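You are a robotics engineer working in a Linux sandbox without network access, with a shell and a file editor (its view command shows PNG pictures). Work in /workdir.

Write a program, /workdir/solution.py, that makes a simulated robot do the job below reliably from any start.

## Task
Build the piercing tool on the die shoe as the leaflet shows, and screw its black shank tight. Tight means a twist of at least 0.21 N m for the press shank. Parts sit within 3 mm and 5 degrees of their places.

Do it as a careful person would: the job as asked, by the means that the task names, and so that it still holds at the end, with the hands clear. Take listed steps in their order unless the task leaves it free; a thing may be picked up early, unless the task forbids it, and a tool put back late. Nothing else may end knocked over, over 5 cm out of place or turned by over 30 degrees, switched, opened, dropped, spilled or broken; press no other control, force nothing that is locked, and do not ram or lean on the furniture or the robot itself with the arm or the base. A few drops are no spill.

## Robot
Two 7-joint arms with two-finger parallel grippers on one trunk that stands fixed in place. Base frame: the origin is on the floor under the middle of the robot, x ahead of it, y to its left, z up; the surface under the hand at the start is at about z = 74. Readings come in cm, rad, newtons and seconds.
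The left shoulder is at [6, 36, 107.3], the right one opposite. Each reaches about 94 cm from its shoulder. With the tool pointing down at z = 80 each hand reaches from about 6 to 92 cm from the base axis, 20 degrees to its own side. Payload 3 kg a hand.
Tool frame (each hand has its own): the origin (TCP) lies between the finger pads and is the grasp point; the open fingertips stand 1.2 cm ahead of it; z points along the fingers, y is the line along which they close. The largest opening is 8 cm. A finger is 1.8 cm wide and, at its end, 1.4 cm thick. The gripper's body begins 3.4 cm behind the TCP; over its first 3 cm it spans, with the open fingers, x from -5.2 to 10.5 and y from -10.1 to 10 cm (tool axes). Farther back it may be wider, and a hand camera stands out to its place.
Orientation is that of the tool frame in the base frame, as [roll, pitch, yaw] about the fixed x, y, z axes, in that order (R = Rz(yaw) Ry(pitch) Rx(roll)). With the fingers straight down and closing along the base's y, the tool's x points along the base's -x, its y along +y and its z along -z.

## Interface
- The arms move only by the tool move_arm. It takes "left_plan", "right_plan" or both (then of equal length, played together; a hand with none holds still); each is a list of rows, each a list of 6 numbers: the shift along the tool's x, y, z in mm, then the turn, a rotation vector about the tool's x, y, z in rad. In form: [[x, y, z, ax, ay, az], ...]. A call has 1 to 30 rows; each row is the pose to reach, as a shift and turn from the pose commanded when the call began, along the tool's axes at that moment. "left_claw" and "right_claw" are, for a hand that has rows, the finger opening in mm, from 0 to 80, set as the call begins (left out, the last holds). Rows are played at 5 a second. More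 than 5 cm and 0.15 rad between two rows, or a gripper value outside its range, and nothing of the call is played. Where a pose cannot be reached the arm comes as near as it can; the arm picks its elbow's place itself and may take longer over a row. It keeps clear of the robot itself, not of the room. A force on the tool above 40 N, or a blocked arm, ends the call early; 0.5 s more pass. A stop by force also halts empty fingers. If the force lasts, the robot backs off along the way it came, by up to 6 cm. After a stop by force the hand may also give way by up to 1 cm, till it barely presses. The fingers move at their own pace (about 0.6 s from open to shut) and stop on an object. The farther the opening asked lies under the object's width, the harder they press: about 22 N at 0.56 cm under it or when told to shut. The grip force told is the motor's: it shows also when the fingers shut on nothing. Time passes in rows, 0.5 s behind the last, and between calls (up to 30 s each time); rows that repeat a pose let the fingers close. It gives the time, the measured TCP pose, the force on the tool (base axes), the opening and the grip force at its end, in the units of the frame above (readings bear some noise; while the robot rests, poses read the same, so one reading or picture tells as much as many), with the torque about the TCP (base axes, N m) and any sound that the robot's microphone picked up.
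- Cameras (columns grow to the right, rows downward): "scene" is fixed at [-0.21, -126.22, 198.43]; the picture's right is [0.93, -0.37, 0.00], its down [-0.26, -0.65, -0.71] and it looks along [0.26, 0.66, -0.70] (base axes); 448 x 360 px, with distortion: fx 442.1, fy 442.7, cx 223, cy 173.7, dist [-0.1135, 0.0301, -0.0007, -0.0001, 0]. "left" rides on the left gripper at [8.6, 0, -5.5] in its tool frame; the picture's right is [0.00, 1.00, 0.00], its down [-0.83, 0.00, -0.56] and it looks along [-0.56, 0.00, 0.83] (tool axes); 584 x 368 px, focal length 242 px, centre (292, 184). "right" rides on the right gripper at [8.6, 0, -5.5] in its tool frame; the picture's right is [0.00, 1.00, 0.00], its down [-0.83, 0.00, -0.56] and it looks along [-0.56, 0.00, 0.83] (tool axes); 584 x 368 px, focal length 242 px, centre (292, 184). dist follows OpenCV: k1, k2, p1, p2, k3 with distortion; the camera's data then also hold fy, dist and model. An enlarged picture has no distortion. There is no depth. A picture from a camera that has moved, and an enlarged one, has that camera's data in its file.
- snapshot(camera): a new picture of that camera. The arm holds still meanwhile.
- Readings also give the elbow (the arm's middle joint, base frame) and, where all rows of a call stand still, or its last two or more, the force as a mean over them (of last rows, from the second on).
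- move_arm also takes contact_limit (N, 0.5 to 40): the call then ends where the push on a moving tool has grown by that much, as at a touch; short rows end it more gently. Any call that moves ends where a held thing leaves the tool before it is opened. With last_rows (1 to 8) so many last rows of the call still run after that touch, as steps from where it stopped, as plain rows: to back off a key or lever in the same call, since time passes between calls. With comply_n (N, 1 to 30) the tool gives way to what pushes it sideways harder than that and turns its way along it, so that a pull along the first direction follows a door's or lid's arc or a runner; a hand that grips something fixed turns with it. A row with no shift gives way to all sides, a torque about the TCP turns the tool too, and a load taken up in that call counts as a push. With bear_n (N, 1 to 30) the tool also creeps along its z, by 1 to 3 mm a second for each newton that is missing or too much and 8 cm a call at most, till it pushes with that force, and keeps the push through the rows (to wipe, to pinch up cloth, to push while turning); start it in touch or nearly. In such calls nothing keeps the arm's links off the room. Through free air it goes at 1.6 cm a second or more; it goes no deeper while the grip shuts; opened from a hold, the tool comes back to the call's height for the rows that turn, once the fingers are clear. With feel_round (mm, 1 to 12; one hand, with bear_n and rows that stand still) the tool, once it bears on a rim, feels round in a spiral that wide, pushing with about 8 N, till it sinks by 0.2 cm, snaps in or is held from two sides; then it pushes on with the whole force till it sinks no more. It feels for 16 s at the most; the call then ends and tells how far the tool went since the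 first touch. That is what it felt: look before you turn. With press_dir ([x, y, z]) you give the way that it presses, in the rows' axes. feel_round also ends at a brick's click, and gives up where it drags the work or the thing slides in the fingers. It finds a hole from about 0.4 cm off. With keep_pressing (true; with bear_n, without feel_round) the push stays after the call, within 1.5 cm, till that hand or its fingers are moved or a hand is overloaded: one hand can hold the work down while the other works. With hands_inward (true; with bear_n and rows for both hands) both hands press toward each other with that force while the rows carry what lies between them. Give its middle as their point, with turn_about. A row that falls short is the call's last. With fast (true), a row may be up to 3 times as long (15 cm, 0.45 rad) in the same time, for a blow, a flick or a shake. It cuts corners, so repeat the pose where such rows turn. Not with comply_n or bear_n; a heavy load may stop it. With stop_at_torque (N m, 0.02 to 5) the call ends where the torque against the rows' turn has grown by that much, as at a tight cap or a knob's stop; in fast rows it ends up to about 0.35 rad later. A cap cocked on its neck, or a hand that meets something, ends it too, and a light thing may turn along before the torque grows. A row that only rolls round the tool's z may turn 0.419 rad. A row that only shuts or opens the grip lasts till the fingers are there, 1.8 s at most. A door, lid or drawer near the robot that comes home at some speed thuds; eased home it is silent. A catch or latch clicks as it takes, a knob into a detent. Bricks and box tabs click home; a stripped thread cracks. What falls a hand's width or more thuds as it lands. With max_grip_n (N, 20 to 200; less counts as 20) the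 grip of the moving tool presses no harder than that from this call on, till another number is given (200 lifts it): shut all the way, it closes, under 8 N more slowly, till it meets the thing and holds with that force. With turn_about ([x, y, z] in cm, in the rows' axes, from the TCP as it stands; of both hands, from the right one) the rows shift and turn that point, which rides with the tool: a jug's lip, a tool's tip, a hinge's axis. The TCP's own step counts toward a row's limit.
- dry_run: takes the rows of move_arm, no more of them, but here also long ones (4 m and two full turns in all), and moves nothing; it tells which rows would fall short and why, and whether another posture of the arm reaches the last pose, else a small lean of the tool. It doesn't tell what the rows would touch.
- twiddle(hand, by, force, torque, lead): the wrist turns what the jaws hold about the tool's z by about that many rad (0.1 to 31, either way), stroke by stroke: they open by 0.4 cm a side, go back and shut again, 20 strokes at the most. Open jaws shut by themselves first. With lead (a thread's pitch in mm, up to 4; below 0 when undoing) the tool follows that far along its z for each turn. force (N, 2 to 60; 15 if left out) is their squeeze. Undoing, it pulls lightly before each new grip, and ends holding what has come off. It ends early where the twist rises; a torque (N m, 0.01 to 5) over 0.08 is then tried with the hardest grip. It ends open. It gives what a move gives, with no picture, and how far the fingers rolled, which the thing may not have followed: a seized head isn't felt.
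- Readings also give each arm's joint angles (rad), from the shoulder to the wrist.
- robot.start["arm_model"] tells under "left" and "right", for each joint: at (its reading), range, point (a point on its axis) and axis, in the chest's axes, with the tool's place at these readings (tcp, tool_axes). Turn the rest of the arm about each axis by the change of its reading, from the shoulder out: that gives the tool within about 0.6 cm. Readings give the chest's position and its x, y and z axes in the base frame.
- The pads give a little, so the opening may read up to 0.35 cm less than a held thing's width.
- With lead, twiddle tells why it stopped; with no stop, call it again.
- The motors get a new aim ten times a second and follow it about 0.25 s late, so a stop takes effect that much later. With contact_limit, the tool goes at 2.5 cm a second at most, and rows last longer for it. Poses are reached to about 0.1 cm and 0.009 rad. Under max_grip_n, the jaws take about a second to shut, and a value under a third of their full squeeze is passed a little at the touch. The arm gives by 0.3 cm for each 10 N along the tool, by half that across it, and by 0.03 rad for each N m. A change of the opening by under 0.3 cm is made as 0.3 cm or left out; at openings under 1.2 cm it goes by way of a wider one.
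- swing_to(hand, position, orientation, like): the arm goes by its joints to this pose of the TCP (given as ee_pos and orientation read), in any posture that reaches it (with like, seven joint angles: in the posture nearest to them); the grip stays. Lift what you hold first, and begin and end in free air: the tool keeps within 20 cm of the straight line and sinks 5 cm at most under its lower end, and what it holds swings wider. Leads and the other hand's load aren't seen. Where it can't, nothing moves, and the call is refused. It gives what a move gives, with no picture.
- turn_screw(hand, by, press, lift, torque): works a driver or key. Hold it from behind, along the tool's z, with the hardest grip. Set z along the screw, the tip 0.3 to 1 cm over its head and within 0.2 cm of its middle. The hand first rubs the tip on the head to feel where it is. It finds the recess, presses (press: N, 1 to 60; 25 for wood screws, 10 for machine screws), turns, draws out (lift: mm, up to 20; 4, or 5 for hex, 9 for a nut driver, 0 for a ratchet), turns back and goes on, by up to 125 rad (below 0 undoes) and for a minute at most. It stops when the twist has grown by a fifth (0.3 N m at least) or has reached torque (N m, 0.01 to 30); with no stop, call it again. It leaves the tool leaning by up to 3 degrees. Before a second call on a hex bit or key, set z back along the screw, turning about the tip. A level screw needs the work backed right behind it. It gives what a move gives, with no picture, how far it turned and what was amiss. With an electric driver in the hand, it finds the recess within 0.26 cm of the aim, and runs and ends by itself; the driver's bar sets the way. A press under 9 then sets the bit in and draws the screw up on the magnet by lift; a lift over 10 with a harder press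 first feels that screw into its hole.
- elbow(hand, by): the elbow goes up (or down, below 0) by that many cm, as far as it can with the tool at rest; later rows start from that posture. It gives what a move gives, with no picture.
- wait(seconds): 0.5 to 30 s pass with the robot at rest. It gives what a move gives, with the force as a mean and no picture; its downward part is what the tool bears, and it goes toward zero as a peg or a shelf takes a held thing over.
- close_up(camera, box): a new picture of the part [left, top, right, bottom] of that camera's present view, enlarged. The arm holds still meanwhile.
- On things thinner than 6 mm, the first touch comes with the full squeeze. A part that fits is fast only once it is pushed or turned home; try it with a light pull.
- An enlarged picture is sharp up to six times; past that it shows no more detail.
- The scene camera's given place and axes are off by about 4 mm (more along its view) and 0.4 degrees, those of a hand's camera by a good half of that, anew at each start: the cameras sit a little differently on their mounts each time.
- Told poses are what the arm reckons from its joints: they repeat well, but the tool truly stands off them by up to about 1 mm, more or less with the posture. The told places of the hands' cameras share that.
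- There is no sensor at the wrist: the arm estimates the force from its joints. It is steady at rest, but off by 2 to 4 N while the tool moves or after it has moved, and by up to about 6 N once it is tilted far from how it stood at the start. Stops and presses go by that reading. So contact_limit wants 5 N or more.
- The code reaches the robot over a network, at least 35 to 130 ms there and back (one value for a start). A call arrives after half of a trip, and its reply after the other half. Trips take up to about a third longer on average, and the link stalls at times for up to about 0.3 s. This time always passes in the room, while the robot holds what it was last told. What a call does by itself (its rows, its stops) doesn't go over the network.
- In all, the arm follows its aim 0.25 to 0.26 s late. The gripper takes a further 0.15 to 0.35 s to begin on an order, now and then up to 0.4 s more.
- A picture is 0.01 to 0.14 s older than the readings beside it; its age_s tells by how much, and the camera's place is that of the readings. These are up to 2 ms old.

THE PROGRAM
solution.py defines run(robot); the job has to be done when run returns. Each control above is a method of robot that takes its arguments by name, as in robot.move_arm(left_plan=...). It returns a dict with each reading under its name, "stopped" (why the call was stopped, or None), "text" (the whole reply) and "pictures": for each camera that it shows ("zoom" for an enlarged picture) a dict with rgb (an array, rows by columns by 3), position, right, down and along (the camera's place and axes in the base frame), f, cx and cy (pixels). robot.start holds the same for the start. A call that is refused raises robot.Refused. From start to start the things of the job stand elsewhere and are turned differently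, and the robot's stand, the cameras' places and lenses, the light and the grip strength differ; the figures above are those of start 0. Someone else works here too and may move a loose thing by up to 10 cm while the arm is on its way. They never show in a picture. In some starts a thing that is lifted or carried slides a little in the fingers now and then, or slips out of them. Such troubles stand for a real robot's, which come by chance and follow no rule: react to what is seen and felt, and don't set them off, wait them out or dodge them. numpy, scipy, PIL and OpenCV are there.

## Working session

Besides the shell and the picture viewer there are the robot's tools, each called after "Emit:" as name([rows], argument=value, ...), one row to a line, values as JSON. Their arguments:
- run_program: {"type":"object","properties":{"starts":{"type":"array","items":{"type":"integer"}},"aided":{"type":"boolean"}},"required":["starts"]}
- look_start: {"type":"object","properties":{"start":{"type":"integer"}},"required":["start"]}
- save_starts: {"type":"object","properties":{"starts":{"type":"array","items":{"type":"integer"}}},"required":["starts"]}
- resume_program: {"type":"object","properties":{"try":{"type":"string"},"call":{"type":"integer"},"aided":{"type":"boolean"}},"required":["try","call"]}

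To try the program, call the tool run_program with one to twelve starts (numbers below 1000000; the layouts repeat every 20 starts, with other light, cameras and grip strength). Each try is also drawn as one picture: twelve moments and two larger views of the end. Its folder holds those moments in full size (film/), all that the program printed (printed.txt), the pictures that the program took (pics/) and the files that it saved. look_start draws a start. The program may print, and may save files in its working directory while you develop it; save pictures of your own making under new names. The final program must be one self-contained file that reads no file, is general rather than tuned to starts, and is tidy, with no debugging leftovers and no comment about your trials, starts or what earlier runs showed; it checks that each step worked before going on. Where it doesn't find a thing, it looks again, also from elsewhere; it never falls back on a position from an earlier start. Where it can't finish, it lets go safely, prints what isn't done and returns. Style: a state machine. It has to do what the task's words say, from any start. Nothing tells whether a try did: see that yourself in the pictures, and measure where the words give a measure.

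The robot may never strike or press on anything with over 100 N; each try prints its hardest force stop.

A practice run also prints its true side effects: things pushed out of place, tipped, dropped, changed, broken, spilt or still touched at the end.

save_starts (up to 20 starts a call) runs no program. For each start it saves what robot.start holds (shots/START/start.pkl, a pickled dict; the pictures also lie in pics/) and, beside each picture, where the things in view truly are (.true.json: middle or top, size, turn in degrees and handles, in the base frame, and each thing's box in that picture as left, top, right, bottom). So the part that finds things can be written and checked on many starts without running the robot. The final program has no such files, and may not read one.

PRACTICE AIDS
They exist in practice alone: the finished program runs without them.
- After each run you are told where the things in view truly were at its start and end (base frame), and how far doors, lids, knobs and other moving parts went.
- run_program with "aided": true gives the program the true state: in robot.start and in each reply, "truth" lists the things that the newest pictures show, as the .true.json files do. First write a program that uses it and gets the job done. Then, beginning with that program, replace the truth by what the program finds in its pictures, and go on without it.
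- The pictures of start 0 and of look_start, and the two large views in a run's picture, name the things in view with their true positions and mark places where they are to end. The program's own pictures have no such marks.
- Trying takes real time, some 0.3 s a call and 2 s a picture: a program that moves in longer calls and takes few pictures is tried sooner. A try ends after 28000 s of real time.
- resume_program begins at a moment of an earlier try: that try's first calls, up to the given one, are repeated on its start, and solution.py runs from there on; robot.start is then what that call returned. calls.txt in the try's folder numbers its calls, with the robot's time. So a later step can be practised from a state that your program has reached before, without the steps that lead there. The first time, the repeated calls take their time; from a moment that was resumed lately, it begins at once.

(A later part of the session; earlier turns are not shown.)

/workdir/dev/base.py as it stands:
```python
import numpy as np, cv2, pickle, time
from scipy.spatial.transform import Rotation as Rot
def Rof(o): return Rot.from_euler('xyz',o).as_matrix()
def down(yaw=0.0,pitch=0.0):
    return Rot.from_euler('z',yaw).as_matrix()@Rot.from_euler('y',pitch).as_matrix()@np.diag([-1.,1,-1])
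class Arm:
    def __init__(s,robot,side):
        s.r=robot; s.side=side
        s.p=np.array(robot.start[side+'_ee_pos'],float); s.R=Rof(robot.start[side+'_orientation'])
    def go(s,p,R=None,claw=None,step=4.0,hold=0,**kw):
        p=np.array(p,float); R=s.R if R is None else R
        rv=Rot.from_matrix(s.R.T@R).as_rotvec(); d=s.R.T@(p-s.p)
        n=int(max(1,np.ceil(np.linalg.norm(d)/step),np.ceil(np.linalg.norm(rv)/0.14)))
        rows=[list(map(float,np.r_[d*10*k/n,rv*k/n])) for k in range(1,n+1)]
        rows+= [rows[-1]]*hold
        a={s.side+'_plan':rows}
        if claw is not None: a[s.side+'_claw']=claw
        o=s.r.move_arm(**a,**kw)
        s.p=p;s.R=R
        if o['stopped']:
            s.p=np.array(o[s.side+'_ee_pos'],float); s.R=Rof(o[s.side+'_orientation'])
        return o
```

Emit:
run_program(starts=[0])

```text
start 0: the program ran to its end; ended at 4 s after 9 calls; force stops 0; side effects: none; picture: runs/003_start0/film.png
truly, at the start (base frame, cm): guide pillar middle [45.6, 15.7, 80.8], turned -124.0 degrees; die button middle [23.7, 17.6, 75.2], turned 143.0 degrees; bronze pillar collar middle [25.9, -16.8, 74.8], turned 118.0 degrees; red rubber spring middle [55.8, 16.8, 75.5], turned 99.0 degrees; piercing punch middle [31.0, -6.5, 77.1], turned -14.0 degrees; guide pillar middle [42.9, 11.7, 80.8], turned -124.0 degrees; die button middle [60.0, 2.1, 75.2], turned -27.0 degrees; bronze pillar collar middle [37.4, 29.7, 74.8], turned -125.0 degrees; red rubber spring middle [26.9, 7.6, 75.5], turned -51.0 degrees; piercing punch middle [52.1, 27.1, 77.1], turned 173.0 degrees; yellow stripper plate middle [56.0, -10.5, 74.5], turned 107.0 degrees; punch plate middle [35.8, -40.0, 76.6], turned -71.0 degrees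; blue top plate middle [54.7, -43.8, 74.6], turned 174.0 degrees; press shank middle [31.4, -18.2, 75.4], turned -101.0 degrees; pillar block middle [41.5, 9.7, 75.7], turned -124.0 degrees; carton middle [82.3, 37.6, 76.2], turned -89.0 degrees
truly, at the end (base frame, cm): guide pillar middle [45.6, 15.7, 80.8], turned -124.0 degrees; die button middle [23.7, 17.6, 75.2], turned 143.0 degrees; bronze pillar collar middle [25.9, -16.8, 74.8], turned 118.0 degrees; red rubber spring middle [55.8, 16.8, 75.5], turned 99.0 degrees; piercing punch middle [31.0, -6.5, 77.1], turned -14.0 degrees; guide pillar middle [42.9, 11.7, 80.8], turned -124.0 degrees; die button middle [60.0, 2.1, 75.2], turned -27.0 degrees; bronze pillar collar middle [37.4, 29.7, 74.8], turned -125.0 degrees; red rubber spring middle [26.9, 7.6, 75.5], turned -51.0 degrees; piercing punch middle [52.1, 27.1, 77.1], turned 173.0 degrees; yellow stripper plate middle [56.0, -10.5, 74.5], turned 107.0 degrees; punch plate middle [35.8, -40.0, 76.6], turned -71.0 degrees; blue top plate middle [54.7, -43.8, 74.6], turned 174.0 degrees; press shank middle [31.4, -18.2, 75.4], turned -101.0 degrees; leaflet middle [75.9, -7.1, 87.3], turned -87.0 degrees; die shoe middle [42.0, -15.0, 75.4], turned -90.0 degrees
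.002, 3.14]
left_ft_force: [-0.8, -1.1, -0.8]
left_torque: [0.04, 0.05, 0.09]
left_opening: 8.0
left_gripper_force: 0.1
left_joint angles: [0.068, -0.459, -0.042, 2.594, -0.023, 1.009, 0.042]
left_elbow: [-0.61, 36.8, 139.3]
right_ee_pos: [54.93, -11.97, 105.96]
right_orientation: [-3.14, 0.349, -3.14]
right_ft_force: [-1.9, 0.8, 1.6]
right_torque: [0.03, -0.08, 0.03]
right_opening: 8.0
right_gripper_force: 0.1
right_joint angles: [0.211, -0.126, 0.269, 2.342, -0.22, 0.621, 0.641]
right_elbow: [9.42, -32.99, 139.58]
right joints allow a turn about the tool's z of: [1.396, -4.363]
chest position: [0.0, -0.01, 107.29]
chest axes: [[1.0, 0.0, 0.0], [0.0, 1.0, 0.0001], [0.0, -0.0001, 1.0]]
taken
2.92 times; it has an f, cx and cy of its own {'position': array([ 44.96, -11.94, 108.02]), 'right': array([-0.0022,  1.    , -0.0015]), 'down': array([0.5847, 0.0025, 0.8113]), 'along': array([ 0.8113,  0.001 , -0.5847]), 'f': 707.2, 'cx': 473.0, 'cy': 537.3, 'age_s': 0.045, 'rgb': (368, 584, 3)}
2.92 times; it has an f, cx and cy of its own {'position': array([ 44.97, -11.95, 108.03]), 'right': array([-0.0024,  1.    , -0.0011]), 'down': array([0.5851, 0.0023, 0.811 ]), 'along': array([ 0.811 ,  0.0014, -0.5851]), 'f': 707.2, 'cx': 93.4, 'cy': 537.3, 'age_s': 0.023, 'rgb': (368, 584, 3)}
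2.92 times; it has an f, cx and cy of its own {'position': array([ 44.97, -11.95, 108.03]), 'right': array([-0.0027,  1.    , -0.001 ]), 'down': array([0.5852, 0.0023, 0.811 ]), 'along': array([ 0.811 ,  0.0017, -0.5852]), 'f': 707.2, 'cx': 473.0, 'cy': 216.1, 'age_s': 0.023, 'rgb': (368, 584, 3)}
2.92 times; it has an f, cx and cy of its own {'position': array([ 44.97, -11.96, 108.03]), 'right': array([-2.8e-03,  1.0e+00, -9.0e-04]), 'down': array([0.5852, 0.0023, 0.8109]), 'along': array([ 0.8109,  0.0018, -0.5852]), 'f': 707.2, 'cx': 93.4, 'cy': 216.1, 'age_s': 0.024, 'rgb': (368, 584, 3)}
2.92 times; it has an f, cx and cy of its own {'position': array([ 44.96, -11.95, 108.04]), 'right': array([-3.e-03,  1.e+00, -5.e-04]), 'down': array([0.5854, 0.0021, 0.8108]), 'along': array([ 0.8108,  0.0022, -0.5854]), 'f': 707.2, 'cx': 473.0, 'cy': -105.1, 'age_s': 0.034, 'rgb': (368, 584, 3)}
2.92 times; it has an f, cx and cy of its own {'position': array([ 44.96, -11.95, 108.05]), 'right': array([-2.9e-03,  1.0e+00, -5.0e-04]), 'down': array([0.5854, 0.0021, 0.8108]), 'along': array([ 0.8108,  0.0022, -0.5854]), 'f': 707.2, 'cx': 93.4, 'cy': -105.1, 'age_s': 0.025, 'rgb': (368, 584, 3)}
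```

```bash
cd /workdir; ls -R runs/003_start0; cat runs/003_start0/calls.txt; head -30 runs/003_start0/printed.txt; python3 -c "
import cv2,glob,numpy as np
f=sorted(glob.glob('runs/003_start0/pics/*zoom*.png'));print(f)
ims=[cv2.imread(x) for x in f]
m=np.vstack([np.hstack(ims[i*2:i*2+2]) for i in range(3)])
cv2.imwrite('pics/leaf.png',m[::-1,::-1])
"
```

```text
runs/003_start0:
calls.txt
film
film.png
pics
printed.txt
solution.py

runs/003_start0/film:
00_0s.png
01_0s.png
02_0s.png
03_0s.png
04_0s.png
05_0s.png
06_4s.png
07_4s.png
08_4s.png
09_4s.png
10_4s.png
11_4s.png

runs/003_start0/pics:
000_left.json
000_left.png
000_right.json
000_right.png
000_scene.json
000_scene.png
003_right.json
003_right.png
004_zoom.json
004_zoom.png
005_zoom.json
005_zoom.png
006_zoom.json
006_zoom.png
007_zoom.json
007_zoom.png
008_zoom.json
008_zoom.png
009_zoom.json
009_zoom.png
1 1.8 s move_arm
2 3.6 s move_arm
3 3.6 s snapshot
4 3.8 s close_up
5 3.9 s close_up
6 4.0 s close_up
7 4.1 s close_up
8 4.2 s close_up
9 4.3 s close_up
time: 1.8
left_ee_pos: [44.97, 35.05, 104.98]
left_orientation: [-3.14, 0.002, 3.14]
left_ft_force: [0.5, 0.5, 0.0]
left_torque: [-0.05, 0.06, 0.1]
left_opening: 8.0
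left_gripper_force: 0.0
left_joint angles: [0.068, -0.464, -0.044, 2.599, -0.021, 1.004, 0.038]
left_elbow: [-0.7, 36.78, 139.31]
right_ee_pos: [60.68, -31.85, 106.83]
right_orientation: [-3.142, 0.0, -3.142]
right_ft_force: [-2.9, 0.3, 1.0]
right_torque: [0.0, -0.2, 0.07]
right_opening: 8.0
right_gripper_force: 0.0
right_joint angles: [0.058, 0.003, 0.017, 2.07, 0.0, 1.068, 0.077]
right_elbow: [14.39, -35.4, 138.92]
left joints allow a turn about the tool's z of: [4.538, -2.967]
chest position: [0.03, -0.01, 107.29]
chest axes: [[1.0, 0.0, -0.0003], [0.0, 1.0, 0.0001], [0.0003, -0.0001, 1.0]]
dict_keys(['stopped', 'text', 'time', 'left_ee_pos', 'left_orientation', 'left_ft_force', 'left_torque', 'left_opening', 'left_gripper_force', 'left_joint angles', 'left_elbow', 'right_ee_pos', 'right_orientation', 'right_ft_force', 'right_torque', 'right_opening', 'right_gripper_force', 'right_joint angles', 'right_elbow', "left joints allow a turn about the tool's z of", 'chest position', 'chest axes', 'pictures']) dict_keys([])
time: 3.6
left_ee_pos: [45.01, 35.01, 105.01]
left_orientation: [-3.142, -0.002, 3.14]
left_ft_force: [-0.8, -1.1, -0.8]
left_torque: [0.04, 0.05, 0.09]
left_opening: 8.0
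left_gripper_force: 0.1
left_joint angles: [0.068, -0.459, -0.042, 2.594, -0.023, 1.009, 0.042]
left_elbow: [-0.61, 36.8, 139.3]
['runs/003_start0/pics/004_zoom.png', 'runs/003_start0/pics/005_zoom.png', 'runs/003_start0/pics/006_zoom.png', 'runs/003_start0/pics/007_zoom.png', 'runs/003_start0/pics/008_zoom.png', 'runs/003_start0/pics/009_zoom.png']
```

View /workdir/pics/leaf.png

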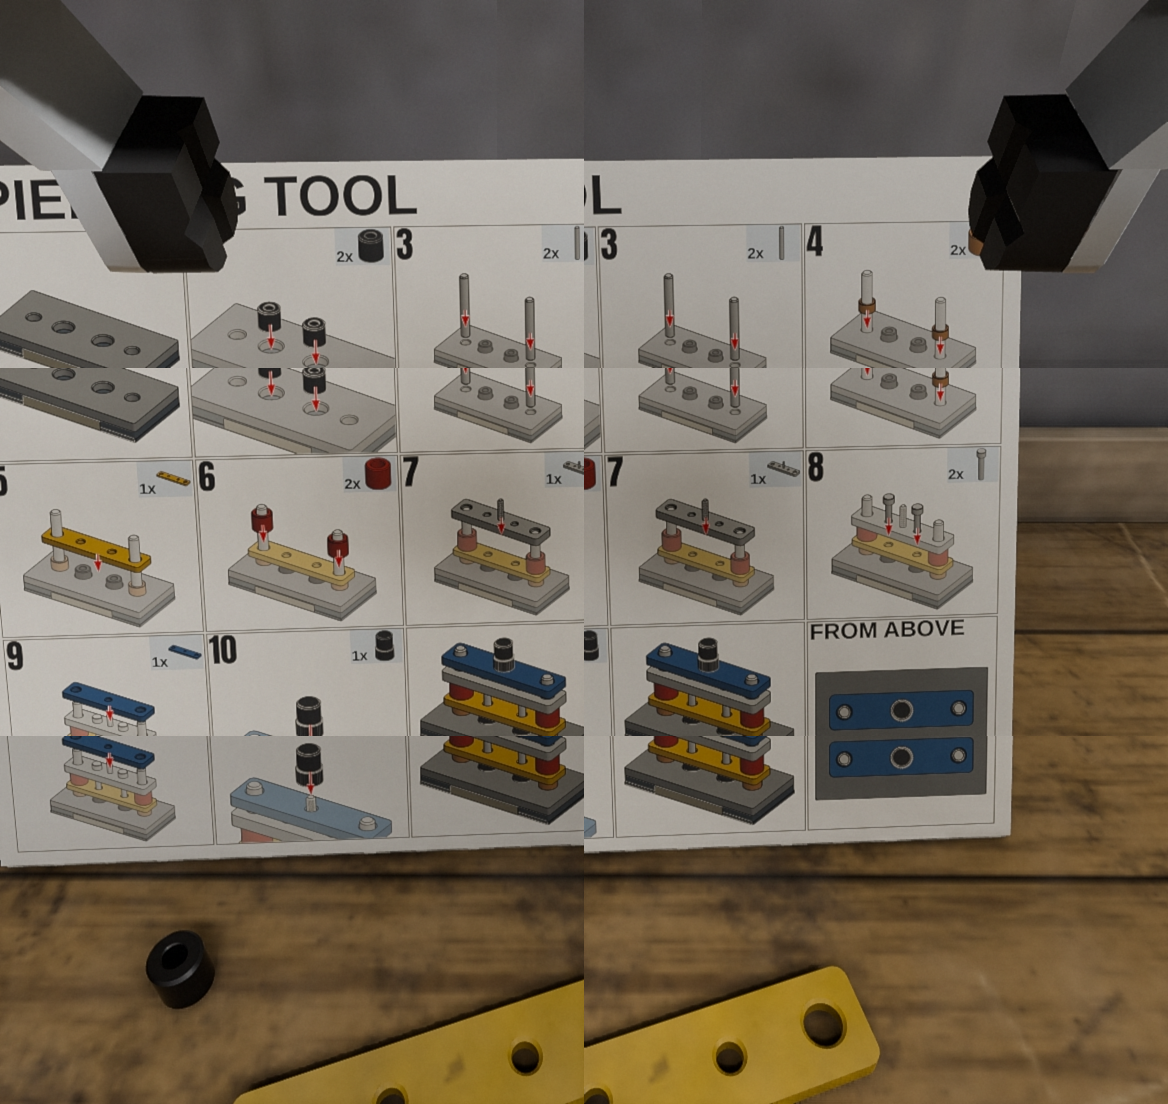

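```bash
cd /workdir; cat >> dev/base.py <<'E'
def proj(pic,P):
    d=np.asarray(P,float)-pic['position']
    z=d@pic['along']
    return np.stack([pic['cx']+pic['f']*(d@pic['right'])/z, pic['cy']+pic['f']*(d@pic['down'])/z],-1)
def zoom_at(robot,cam,pic,P,k):
    u,v=proj(pic,P); w,h=584/k,368/k
    u=min(max(u,w/2),584-w/2); v=min(max(v,h/2),368-h/2)
    return robot.close_up(camera=cam,box=[u-w/2,v-h/2,u+w/2,v+h/2])
def campose(target,dist,yaw,elev):
    """tool pose whose camera looks at target; elev = angle of view from vertical"""
    R=down(yaw,np.arctan2(.56,.83)-elev)
    al=R@np.array([-.56,0,.83]); al/=np.linalg.norm(al)
    c=np.array(target)-al*dist
    return c-R@np.array([8.6,0,-5.5]),R
E
cat dev/base.py > solution.py; cat >> solution.py <<'E'
def run(robot):
    r=Arm(robot,'right'); l=Arm(robot,'left')
    o=l.go([45,45,105])
    o=r.go([55,-12,106],down(0,-0.35),claw=80)
    # leaflet cells
    cells=[(x,y) for y in (262,195,125) for x in (400,345,272,205)]
    for (x,y) in cells:
        o=robot.close_up(camera='right',box=[x-58,y-37,x+58,y+37])
    for P,yaws in (([31.4,-18.2,75.4],(-1.2,0,1.2)),([42,-15,76.8],(0,)),([35.8,-40,76.6],(0,)),([54.7,-43.8,74.6],(0,)),([31,-6.5,77.1],(0,)),([25.9,-16.8,75],(0,))):
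        for yaw in yaws:
            p,R=campose(P,24,yaw,0.6)
            o=r.go(p,R,hold=1); print(o['text'])
            pic=robot.snapshot(camera='right')['pictures']['right']
            zoom_at(robot,'right',pic,P,2.5 if P[0]>35 else 6)
E
```

```text
(no output)
```

Emit:
run_program(starts=[0])

```text
start 0: the program ran to its end; ended at 27 s after 38 calls; force stops 0; side effects: none; picture: runs/004_start0/film.png
truly, at the start (base frame, cm): guide pillar middle [45.6, 15.7, 80.8], turned -124.0 degrees; die button middle [23.7, 17.6, 75.2], turned 143.0 degrees; bronze pillar collar middle [25.9, -16.8, 74.8], turned 118.0 degrees; red rubber spring middle [55.8, 16.8, 75.5], turned 99.0 degrees; piercing punch middle [31.0, -6.5, 77.1], turned -14.0 degrees; guide pillar middle [42.9, 11.7, 80.8], turned -124.0 degrees; die button middle [60.0, 2.1, 75.2], turned -27.0 degrees; bronze pillar collar middle [37.4, 29.7, 74.8], turned -125.0 degrees; red rubber spring middle [26.9, 7.6, 75.5], turned -51.0 degrees; piercing punch middle [52.1, 27.1, 77.1], turned 173.0 degrees; yellow stripper plate middle [56.0, -10.5, 74.5], turned 107.0 degrees; punch plate middle [35.8, -40.0, 76.6], turned -71.0 degrees; blue top plate middle [54.7, -43.8, 74.6], turned 174.0 degrees; press shank middle [31.4, -18.2, 75.4], turned -101.0 degrees; pillar block middle [41.5, 9.7, 75.7], turned -124.0 degrees; carton middle [82.3, 37.6, 76.2], turned -89.0 degrees
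truly, at the end (base frame, cm): guide pillar middle [45.6, 15.7, 80.8], turned -124.0 degrees; bronze pillar collar middle [25.9, -16.8, 74.8], turned 118.0 degrees; red rubber spring middle [55.8, 16.8, 75.5], turned 99.0 degrees; piercing punch middle [31.0, -6.5, 77.1], turned -14.0 degrees; guide pillar middle [42.9, 11.7, 80.8], turned -124.0 degrees; die button middle [60.0, 2.1, 75.2], turned -27.0 degrees; bronze pillar collar middle [37.4, 29.7, 74.8], turned -125.0 degrees; red rubber spring middle [26.9, 7.6, 75.5], turned -51.0 degrees; piercing punch middle [52.1, 27.1, 77.1], turned 173.0 degrees; yellow stripper plate middle [56.0, -10.5, 74.5], turned 107.0 degrees; punch plate middle [35.8, -40.0, 76.6], turned -71.0 degrees; blue top plate middle [54.7, -43.8, 74.6], turned 174.0 degrees; press shank middle [31.4, -18.2, 75.4], turned -101.0 degrees; die shoe middle [42.0, -15.0, 75.4], turned -90.0 degrees; pillar block middle [41.5, 9.7, 75.7], turned -124.0 degrees
[1.0, 0.0, 0.0001], [0.0, 1.0, 0.0], [-0.0001, 0.0, 1.0]]
time: 21.3
left_ee_pos: [45.0, 45.02, 105.06]
left_orientation: [-3.142, 0.0, 3.14]
left_ft_force: [-0.8, -0.1, 0.4]
left_torque: [-0.14, -0.11, -0.06]
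left_opening: 8.0
left_gripper_force: 0.0
left_joint angles: [-0.051, -0.433, -0.169, 2.564, -0.084, 1.005, -0.161]
left_elbow: [0.1, 37.08, 139.41]
right_ee_pos: [49.78, -43.82, 88.97]
right_orientation: [-3.14, 0.003, 3.142]
right_ft_force: [0.2, -0.4, 1.8]
right_torque: [0.05, 0.16, 0.14]
right_opening: 8.0
right_gripper_force: 0.0
right_joint angles: [-1.742, -1.346, 1.55, 2.463, 1.414, 1.405, -1.051]
right_elbow: [19.31, -7.08, 114.52]
right joints allow a turn about the tool's z of: [3.142, -2.618]
chest position: [0.0, 0.0, 107.29]
chest axes: [[1.0, 0.0, 0.0001], [0.0, 1.0, 0.0], [-0.0001, 0.0, 1.0]]
time: 24.7
left_ee_pos: [45.0, 45.02, 105.05]
left_orientation: [-3.142, -0.002, 3.14]
left_ft_force: [0.3, 0.1, 0.7]
left_torque: [-0.13, 0.07, -0.05]
left_opening: 8.0
left_gripper_force: 0.1
left_joint angles: [-0.051, -0.433, -0.169, 2.566, -0.084, 1.007, -0.161]
left_elbow: [0.1, 37.08, 139.41]
right_ee_pos: [26.04, -6.53, 91.48]
right_orientation: [-3.138, 0.005, 3.142]
right_ft_force: [-0.7, 0.4, 0.2]
right_torque: [0.05, 0.0, 0.1]
right_opening: 8.0
right_gripper_force: 0.1
right_joint angles: [-0.344, -1.45, 1.415, 2.723, 1.375, 1.518, 0.07]
right_elbow: [-20.71, -17.81, 112.41]
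right joints allow a turn about the tool's z of: [1.92, -4.363]
chest position: [0.01, 0.0, 107.29]
chest axes: [[1.0, 0.0, -0.0001], [0.0, 1.0, 0.0], [0.0001, 0.0, 1.0]]
time: 26.4
left_ee_pos: [45.0, 45.02, 105.05]
left_orientation: [-3.142, -0.002, 3.14]
left_ft_force: [1.7, -0.5, 1.4]
left_torque: [-0.02, 0.28, -0.02]
left_opening: 8.0
left_gripper_force: 0.1
left_joint angles: [-0.051, -0.433, -0.169, 2.566, -0.084, 1.007, -0.161]
left_elbow: [0.1, 37.08, 139.41]
right_ee_pos: [21.66, -15.51, 89.61]
right_orientation: [-3.14, 0.007, 3.142]
right_ft_force: [1.3, 0.7, 2.7]
right_torque: [-0.02, 0.16, -0.06]
right_opening: 8.0
right_gripper_force: 0.0
right_joint angles: [-0.065, -1.67, 1.454, 3.032, 1.464, 1.676, 0.045]
right_elbow: [-24.89, -25.78, 105.1]
right hand out of reach, approached as far as the arm can: row 3 (row 3: joint 4 at its end (1 is at the shoulder); short by 1.5 cm and 0.0 rad)
right joints allow a turn about the tool's z of: [1.92, -3.665]
chest position: [0.01, 0.0, 107.29]
chest axes: [[1.0, 0.0, 0.0], [0.0, 1.0, 0.0], [0.0, 0.0, 1.0]]
```

```bash
cd /workdir; python3 -c "
import cv2,glob,numpy as np
f=sorted(glob.glob('runs/004_start0/pics/*zoom*.png'))
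ims=[cv2.imread(x)[::-1,::-1] for x in f]
m=np.vstack([np.hstack(ims[i*3:i*3+3]) for i in range(4)])
cv2.imwrite('pics/leaf.png',m)
ims=ims[12:]+[ims[0]*0]
m=np.vstack([np.hstack(ims[i*3:i*3+3]) for i in range(3)])
cv2.imwrite('pics/parts.png',m)
"; grep -E "joint angles|elbow|reach|allow" runs/004_start0/printed.txt | grep right
```

```text
right_joint angles: [0.361, -0.356, 0.482, 2.946, 0.304, 0.539, 1.756]
right_elbow: [0.82, -33.88, 139.49]
right joints allow a turn about the tool's z of: [0.873, -6.283]
right_joint angles: [-0.119, -0.932, 1.169, 3.033, 1.105, 0.97, -0.002]
right_elbow: [-16.37, -25.72, 128.7]
right joints allow a turn about the tool's z of: [2.094, -3.665]
right_joint angles: [-0.339, -0.953, 1.178, 3.03, 1.115, 0.998, -1.419]
right_elbow: [-13.99, -20.9, 128.22]
right joints allow a turn about the tool's z of: [3.665, -2.094]
right_joint angles: [-0.702, -1.0, 1.414, 2.695, 1.166, 1.121, -0.206]
right_elbow: [-8.49, -13.1, 125.49]
right joints allow a turn about the tool's z of: [2.269, -4.014]
right_joint angles: [-1.159, -1.719, 1.393, 3.03, 1.408, 1.74, -1.047]
right_elbow: [0.79, -3.89, 104.1]
right joints allow a turn about the tool's z of: [0.0, 0.0]
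right_joint angles: [-1.742, -1.346, 1.55, 2.463, 1.414, 1.405, -1.051]
right_elbow: [19.31, -7.08, 114.52]
right joints allow a turn about the tool's z of: [3.142, -2.618]
right_joint angles: [-0.344, -1.45, 1.415, 2.723, 1.375, 1.518, 0.07]
right_elbow: [-20.71, -17.81, 112.41]
right joints allow a turn about the tool's z of: [1.92, -4.363]
right_joint angles: [-0.065, -1.67, 1.454, 3.032, 1.464, 1.676, 0.045]
right_elbow: [-24.89, -25.78, 105.1]
right hand out of reach, approached as far as the arm can: row 3 (row 3: joint 4 at its end (1 is at the shoulder); short by 1.5 cm and 0.0 rad)
right joints allow a turn about the tool's z of: [1.92, -3.665]
```

View /workdir/pics/leaf.png

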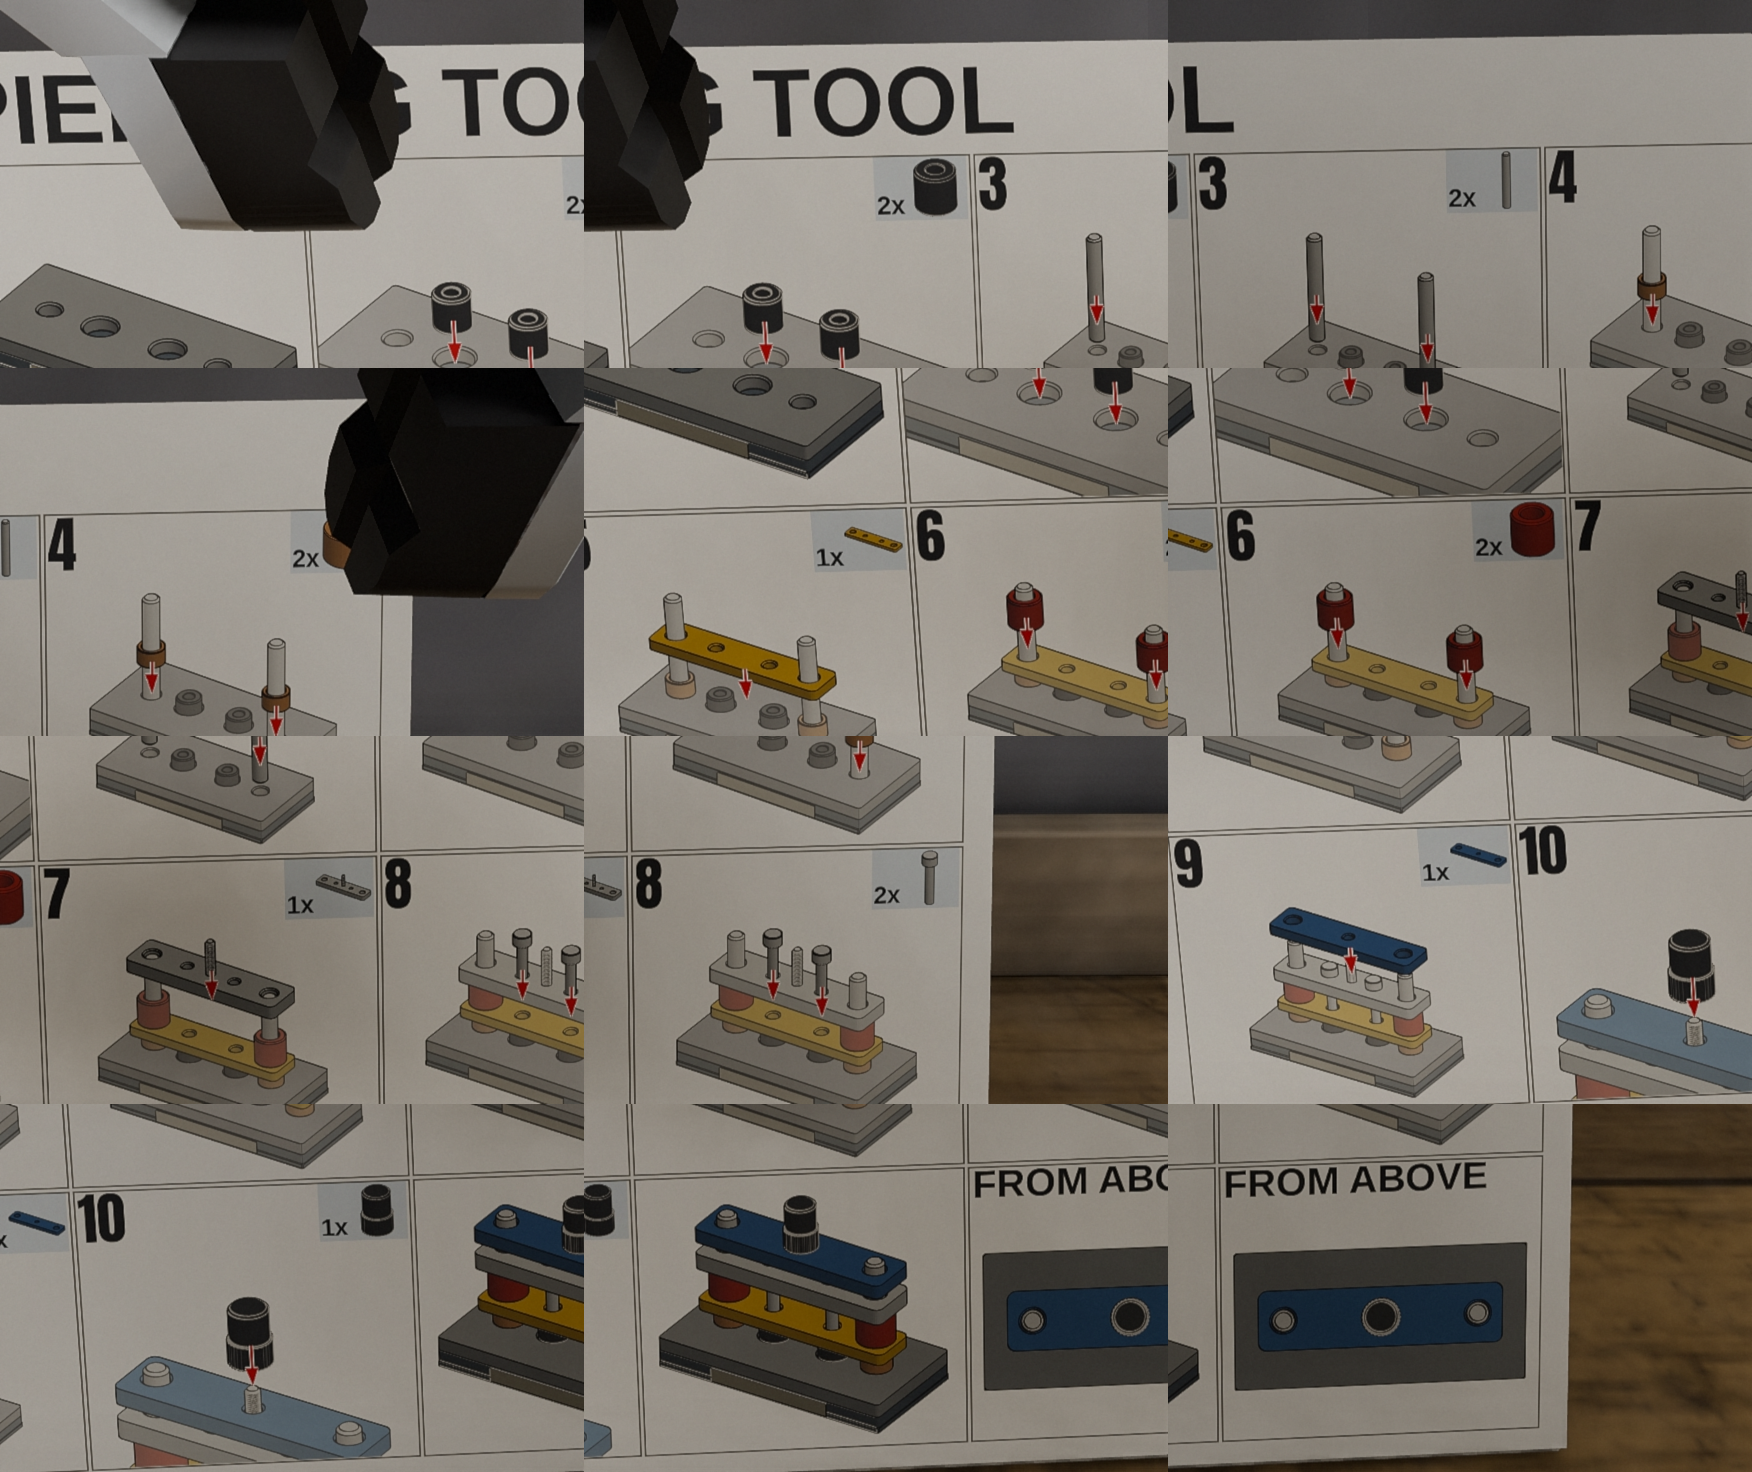

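View /workdir/pics/parts.png

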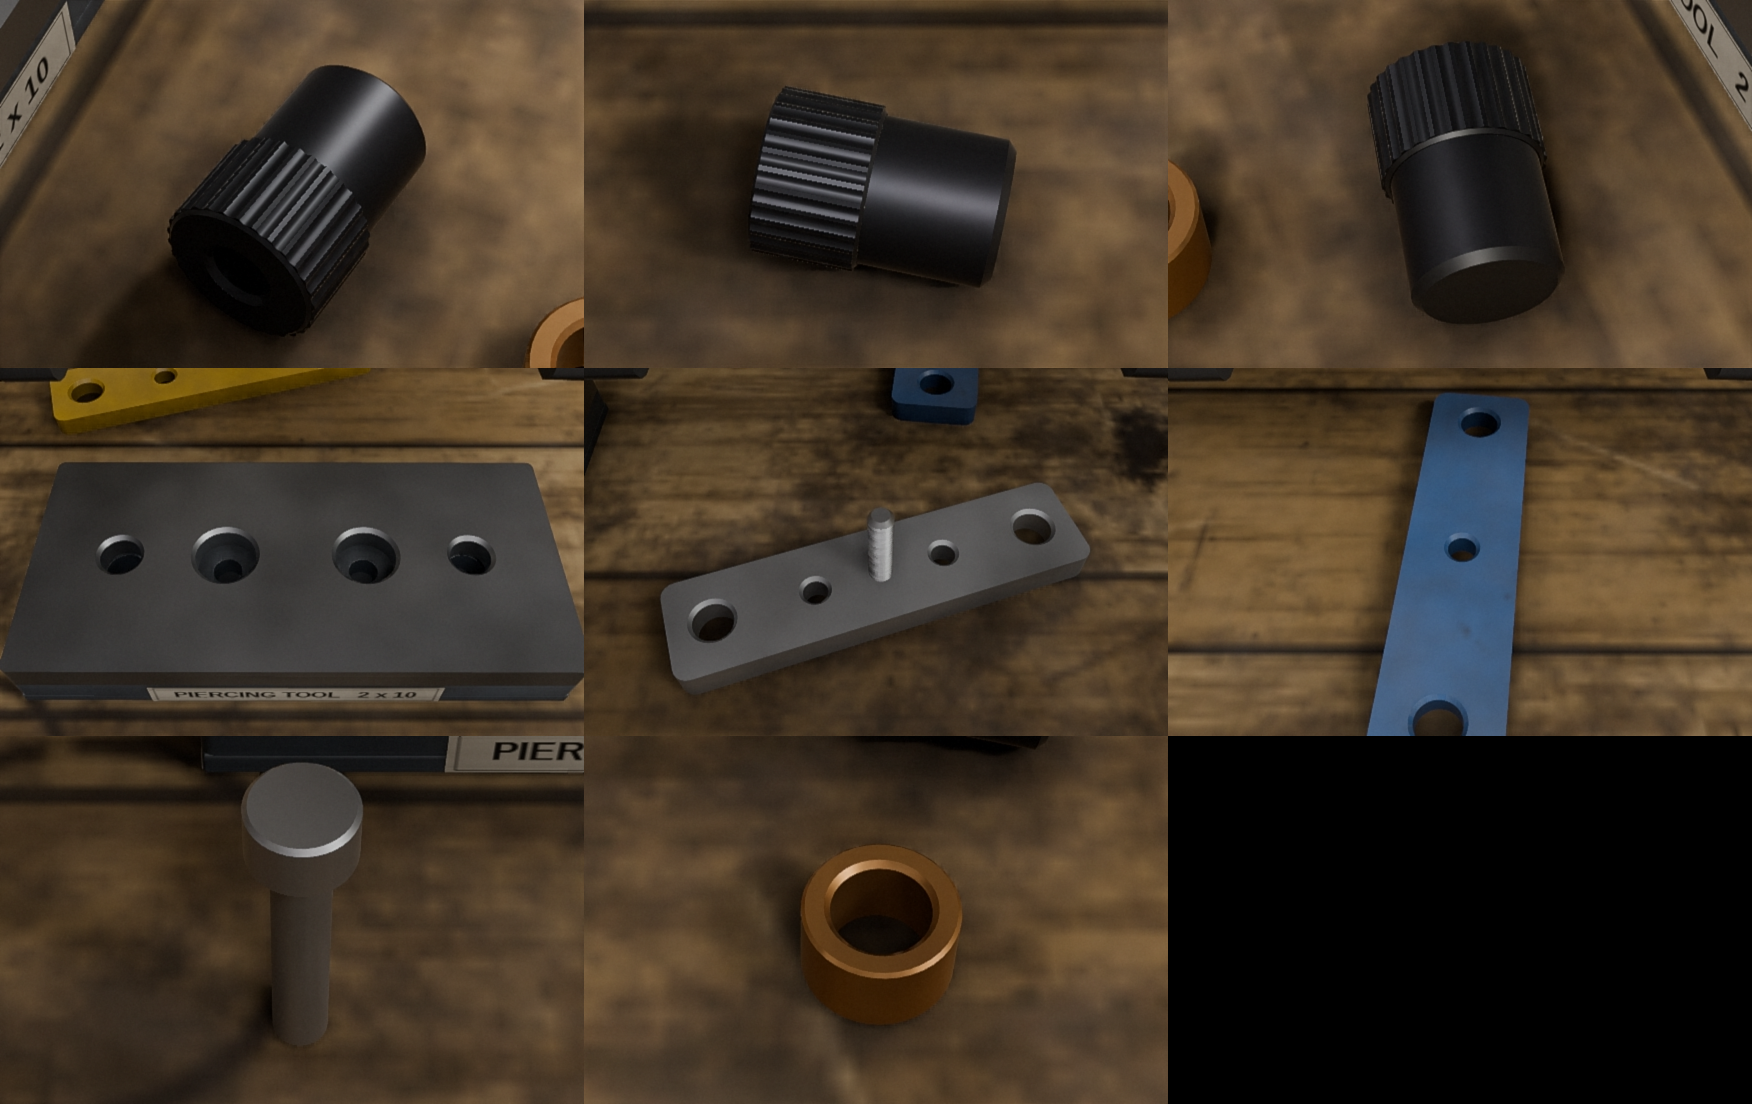

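View /workdir/runs/004_start0/film.png

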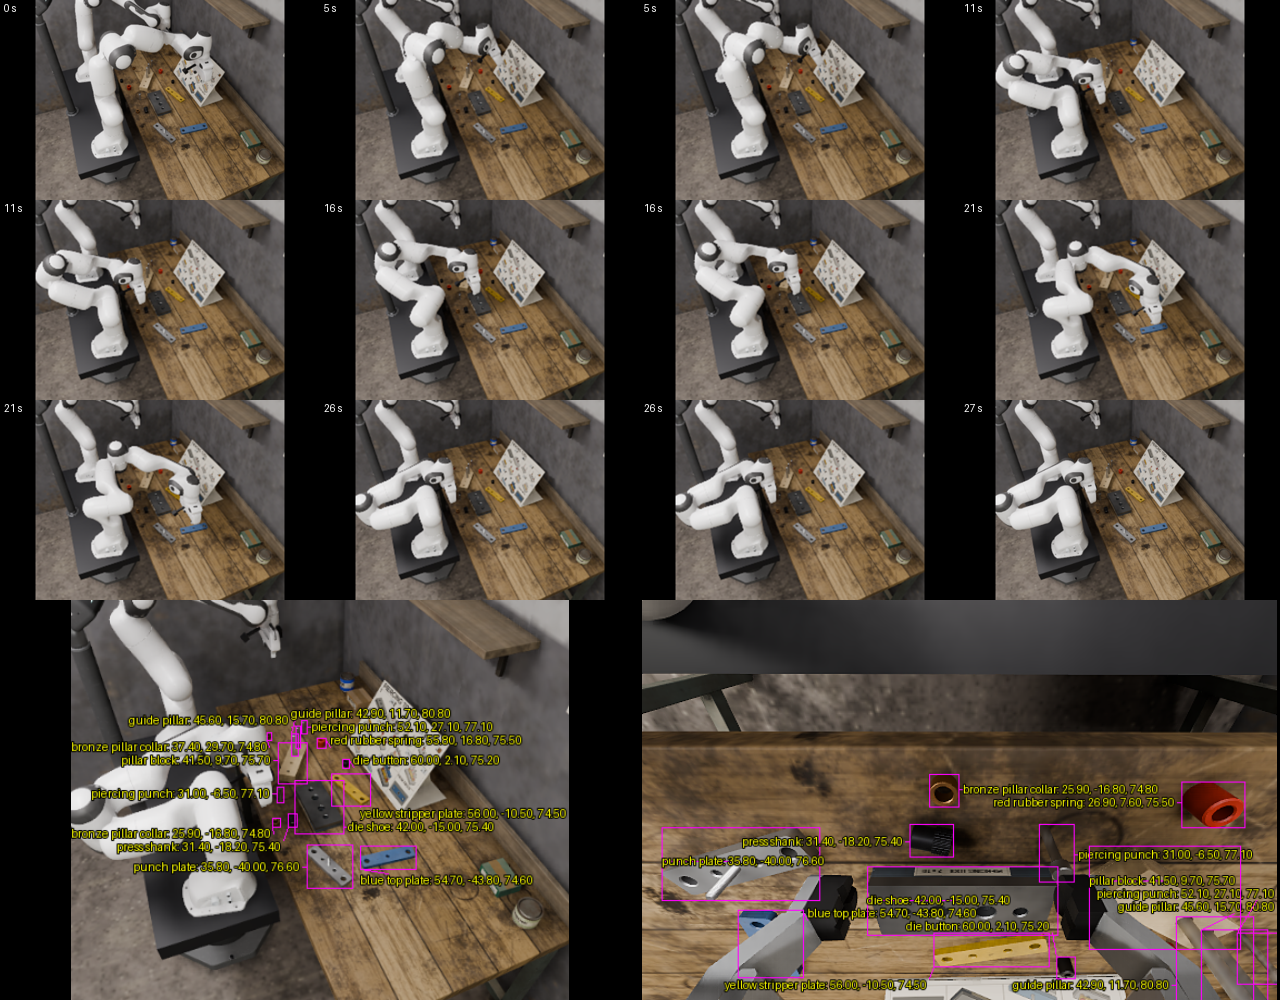

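```bash
cd /workdir; cat > dev/u.py <<'E'
import numpy as np, cv2, json, glob, pickle
def load(png):
    d=json.load(open(png[:-4]+'.json'))
    d={k:(np.array(v) if isinstance(v,list) else v) for k,v in d.items()}
    d['rgb']=cv2.imread(png)[:,:,::-1].copy()
    return d
def proj(pic,P):
    d=np.asarray(P,float)-pic['position']
    z=d@pic['along']
    return np.stack([pic['cx']+pic['f']*(d@pic['right'])/z, pic['cy']+pic['f']*(d@pic['down'])/z],-1)
def ortho(pic,c,z,half,res):
    xs=np.arange(-half[0],half[0],res)+c[0]; ys=np.arange(-half[1],half[1],res)+c[1]
    X,Y=np.meshgrid(xs,ys,indexing='ij')
    uv=proj(pic,np.stack([X,Y,X*0+z],-1)).astype(np.float32)
    return cv2.remap(pic['rgb'],uv[...,0]-.5,uv[...,1]-.5,cv2.INTER_LINEAR)
def save(name,rgb): cv2.imwrite(name,np.ascontiguousarray(rgb[:,:,::-1]))
def grid(ims,n,size=None):
    if size: ims=[cv2.resize(i,size,interpolation=cv2.INTER_AREA) for i in ims]
    h=max(i.shape[0] for i in ims); w=max(i.shape[1] for i in ims)
    ims=[np.pad(i,((0,h-i.shape[0]),(0,w-i.shape[1]),(0,0))) for i in ims]
    ims=ims+[ims[0]*0]*(-len(ims)%n)
    return np.vstack([np.hstack(ims[i:i+n]) for i in range(0,len(ims),n)])
E
cat > t.py <<'E'
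import sys; sys.path.insert(0,'dev')
from u import *
from scipy.spatial.transform import Rotation as Rot
for s in range(20):
    d=pickle.load(open(f'shots/{s}/start.pkl','rb'))
    o=[]
    for c in ('left','right'):
        p=d['pictures'][c]; R=Rot.from_euler('xyz',d[c+'_orientation']).as_matrix()
        o.append(f"{np.round(R.T@(p['position']-d[c+'_ee_pos']),2)} {np.round(R.T@p['along'],3)} {np.round(R.T@p['right'],3)} f {p['f']} {p['cx']} {p['cy']} {p['rgb'].shape[:2]} {'dist' in p}")
    print(s,*o)
ims=[]
for s in range(10):
    for c in ('left','right'):
        ims.append(cv2.resize(cv2.imread(f'shots/{s}/pics/000_{c}.png')[230:340,130:460,::-1],None,fx=1.3,fy=1.3))
save('pics/m.png',grid(ims,4))
E
python3 t.py; python3 -c "import torch" ; pip list 2>/dev/null | head -60; which gcc g++ cc
```

```text
0 [ 8.59  0.14 -5.49] [-0.563 -0.001  0.826] [-0.001  1.     0.001] f 242.2 292.0 184.0 (368, 584) False [ 8.65  0.09 -5.35] [-0.563 -0.001  0.827] [0.    1.    0.002] f 242.2 292.0 184.0 (368, 584) False
1 [ 8.66  0.01 -5.46] [-0.563  0.001  0.826] [ 0.001  1.    -0.   ] f 242.2 292.0 184.0 (368, 584) False [ 8.63 -0.02 -5.36] [-0.562  0.     0.827] [0.001 1.    0.   ] f 242.2 292.0 184.0 (368, 584) False
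2 [ 8.69 -0.03 -5.5 ] [-0.561 -0.001  0.828] [-0.     1.     0.001] f 242.2 292.0 184.0 (368, 584) False [ 8.71 -0.12 -5.28] [-0.561 -0.002  0.828] [-0.     1.     0.002] f 242.2 292.0 184.0 (368, 584) False
3 [ 8.64 -0.09 -5.51] [-0.561 -0.     0.828] [-0.002  1.    -0.001] f 242.2 292.0 184.0 (368, 584) False [ 8.63 -0.13 -5.34] [-0.561 -0.002  0.828] [-0.002  1.     0.   ] f 242.2 292.0 184.0 (368, 584) False
4 [ 8.46 -0.1  -5.47] [-0.563  0.001  0.827] [ 0.001  1.    -0.001] f 242.2 292.0 184.0 (368, 584) False [ 8.46 -0.02 -5.33] [-0.563  0.001  0.827] [ 0.     1.    -0.001] f 242.2 292.0 184.0 (368, 584) False
5 [ 8.49 -0.06 -5.48] [-0.563  0.002  0.827] [-0.     1.    -0.002] f 242.2 292.0 184.0 (368, 584) False [ 8.47 -0.   -5.35] [-0.563 -0.     0.826] [-0.001  1.    -0.   ] f 242.2 292.0 184.0 (368, 584) False
6 [ 8.59 -0.08 -5.47] [-0.562 -0.001  0.827] [-0.002  1.    -0.   ] f 242.2 292.0 184.0 (368, 584) False [ 8.54 -0.08 -5.34] [-0.562 -0.     0.827] [-0.001  1.    -0.   ] f 242.2 292.0 184.0 (368, 584) False
7 [ 8.52  0.12 -5.48] [-0.563  0.     0.827] [0.002 1.    0.001] f 242.2 292.0 184.0 (368, 584) False [ 8.59  0.14 -5.29] [-0.562  0.     0.827] [0.001 1.    0.   ] f 242.2 292.0 184.0 (368, 584) False
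8 [ 8.68  0.09 -5.45] [-0.563 -0.001  0.826] [-0.     1.     0.001] f 242.2 292.0 184.0 (368, 584) False [ 8.68 -0.03 -5.31] [-0.563 -0.     0.827] [0. 1. 0.] f 242.2 292.0 184.0 (368, 584) False
9 [ 8.58 -0.15 -5.51] [-0.562 -0.001  0.827] [-0.001  1.     0.   ] f 242.2 292.0 184.0 (368, 584) False [ 8.52 -0.15 -5.29] [-0.563  0.     0.827] [-0.     1.    -0.001] f 242.2 292.0 184.0 (368, 584) False
10 [ 8.49  0.08 -5.49] [-0.562  0.001  0.827] [0.001 1.    0.   ] f 242.2 292.0 184.0 (368, 584) False [ 8.52  0.11 -5.33] [-0.562 -0.     0.827] [0.001 1.    0.001] f 242.2 292.0 184.0 (368, 584) False
11 [ 8.58  0.13 -5.46] [-0.563 -0.001  0.826] [-0.001  1.     0.001] f 242.2 292.0 184.0 (368, 584) False [ 8.63  0.11 -5.31] [-0.564 -0.001  0.826] [-0.     1.     0.001] f 242.2 292.0 184.0 (368, 584) False
12 [ 8.58  0.12 -5.46] [-0.562  0.001  0.827] [ 0.001  1.    -0.001] f 242.2 292.0 184.0 (368, 584) False [ 8.65  0.05 -5.33] [-0.562  0.001  0.827] [0.001 1.    0.   ] f 242.2 292.0 184.0 (368, 584) False
13 [ 8.6   0.16 -5.49] [-0.562  0.     0.827] [0.001 1.    0.   ] f 242.2 292.0 184.0 (368, 584) False [ 8.61  0.15 -5.33] [-0.562 -0.     0.827] [-0.  1.  0.] f 242.2 292.0 184.0 (368, 584) False
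14 [ 8.63  0.11 -5.48] [-0.562  0.     0.827] [ 0.001  1.    -0.   ] f 242.2 292.0 184.0 (368, 584) False [ 8.63  0.07 -5.37] [-0.562  0.     0.827] [0.001 1.    0.   ] f 242.2 292.0 184.0 (368, 584) False
15 [ 8.5   0.1  -5.47] [-0.561 -0.     0.827] [0.001 1.    0.001] f 242.2 292.0 184.0 (368, 584) False [ 8.57  0.12 -5.33] [-0.562 -0.     0.828] [0. 1. 0.] f 242.2 292.0 184.0 (368, 584) False
16 [ 8.54  0.09 -5.47] [-0.562 -0.001  0.827] [0.    1.    0.001] f 242.2 292.0 184.0 (368, 584) False [ 8.6   0.1  -5.37] [-0.562 -0.001  0.827] [0.001 1.    0.001] f 242.2 292.0 184.0 (368, 584) False
17 [ 8.45 -0.03 -5.46] [-0.562  0.     0.827] [-0.002  1.    -0.001] f 242.2 292.0 184.0 (368, 584) False [ 8.46  0.01 -5.36] [-0.563  0.001  0.827] [ 0.     1.    -0.001] f 242.2 292.0 184.0 (368, 584) False
18 [ 8.68 -0.07 -5.48] [-0.561  0.001  0.828] [-0.001  1.    -0.002] f 242.2 292.0 184.0 (368, 584) False [ 8.63 -0.1  -5.31] [-0.562  0.002  0.827] [-0.     1.    -0.003] f 242.2 292.0 184.0 (368, 584) False
19 [ 8.5   0.07 -5.48] [-0.562 -0.003  0.827] [-0.     1.     0.003] f 242.2 292.0 184.0 (368, 584) False [ 8.54  0.08 -5.36] [-0.561 -0.002  0.828] [-0.001  1.     0.002] f 242.2 292.0 184.0 (368, 584) FalseTraceback (most recent call last):
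  File "<string>", line 1, in <module>
    import torch
ModuleNotFoundError: No module named 'torch'
which: no gcc in (/usr/local/sbin:/usr/local/bin:/usr/sbin:/usr/bin:/sbin:/bin)
which: no g++ in (/usr/local/sbin:/usr/local/bin:/usr/sbin:/usr/bin:/sbin:/bin)
which: no cc in (/usr/local/sbin:/usr/local/bin:/usr/sbin:/usr/bin:/sbin:/bin)
```

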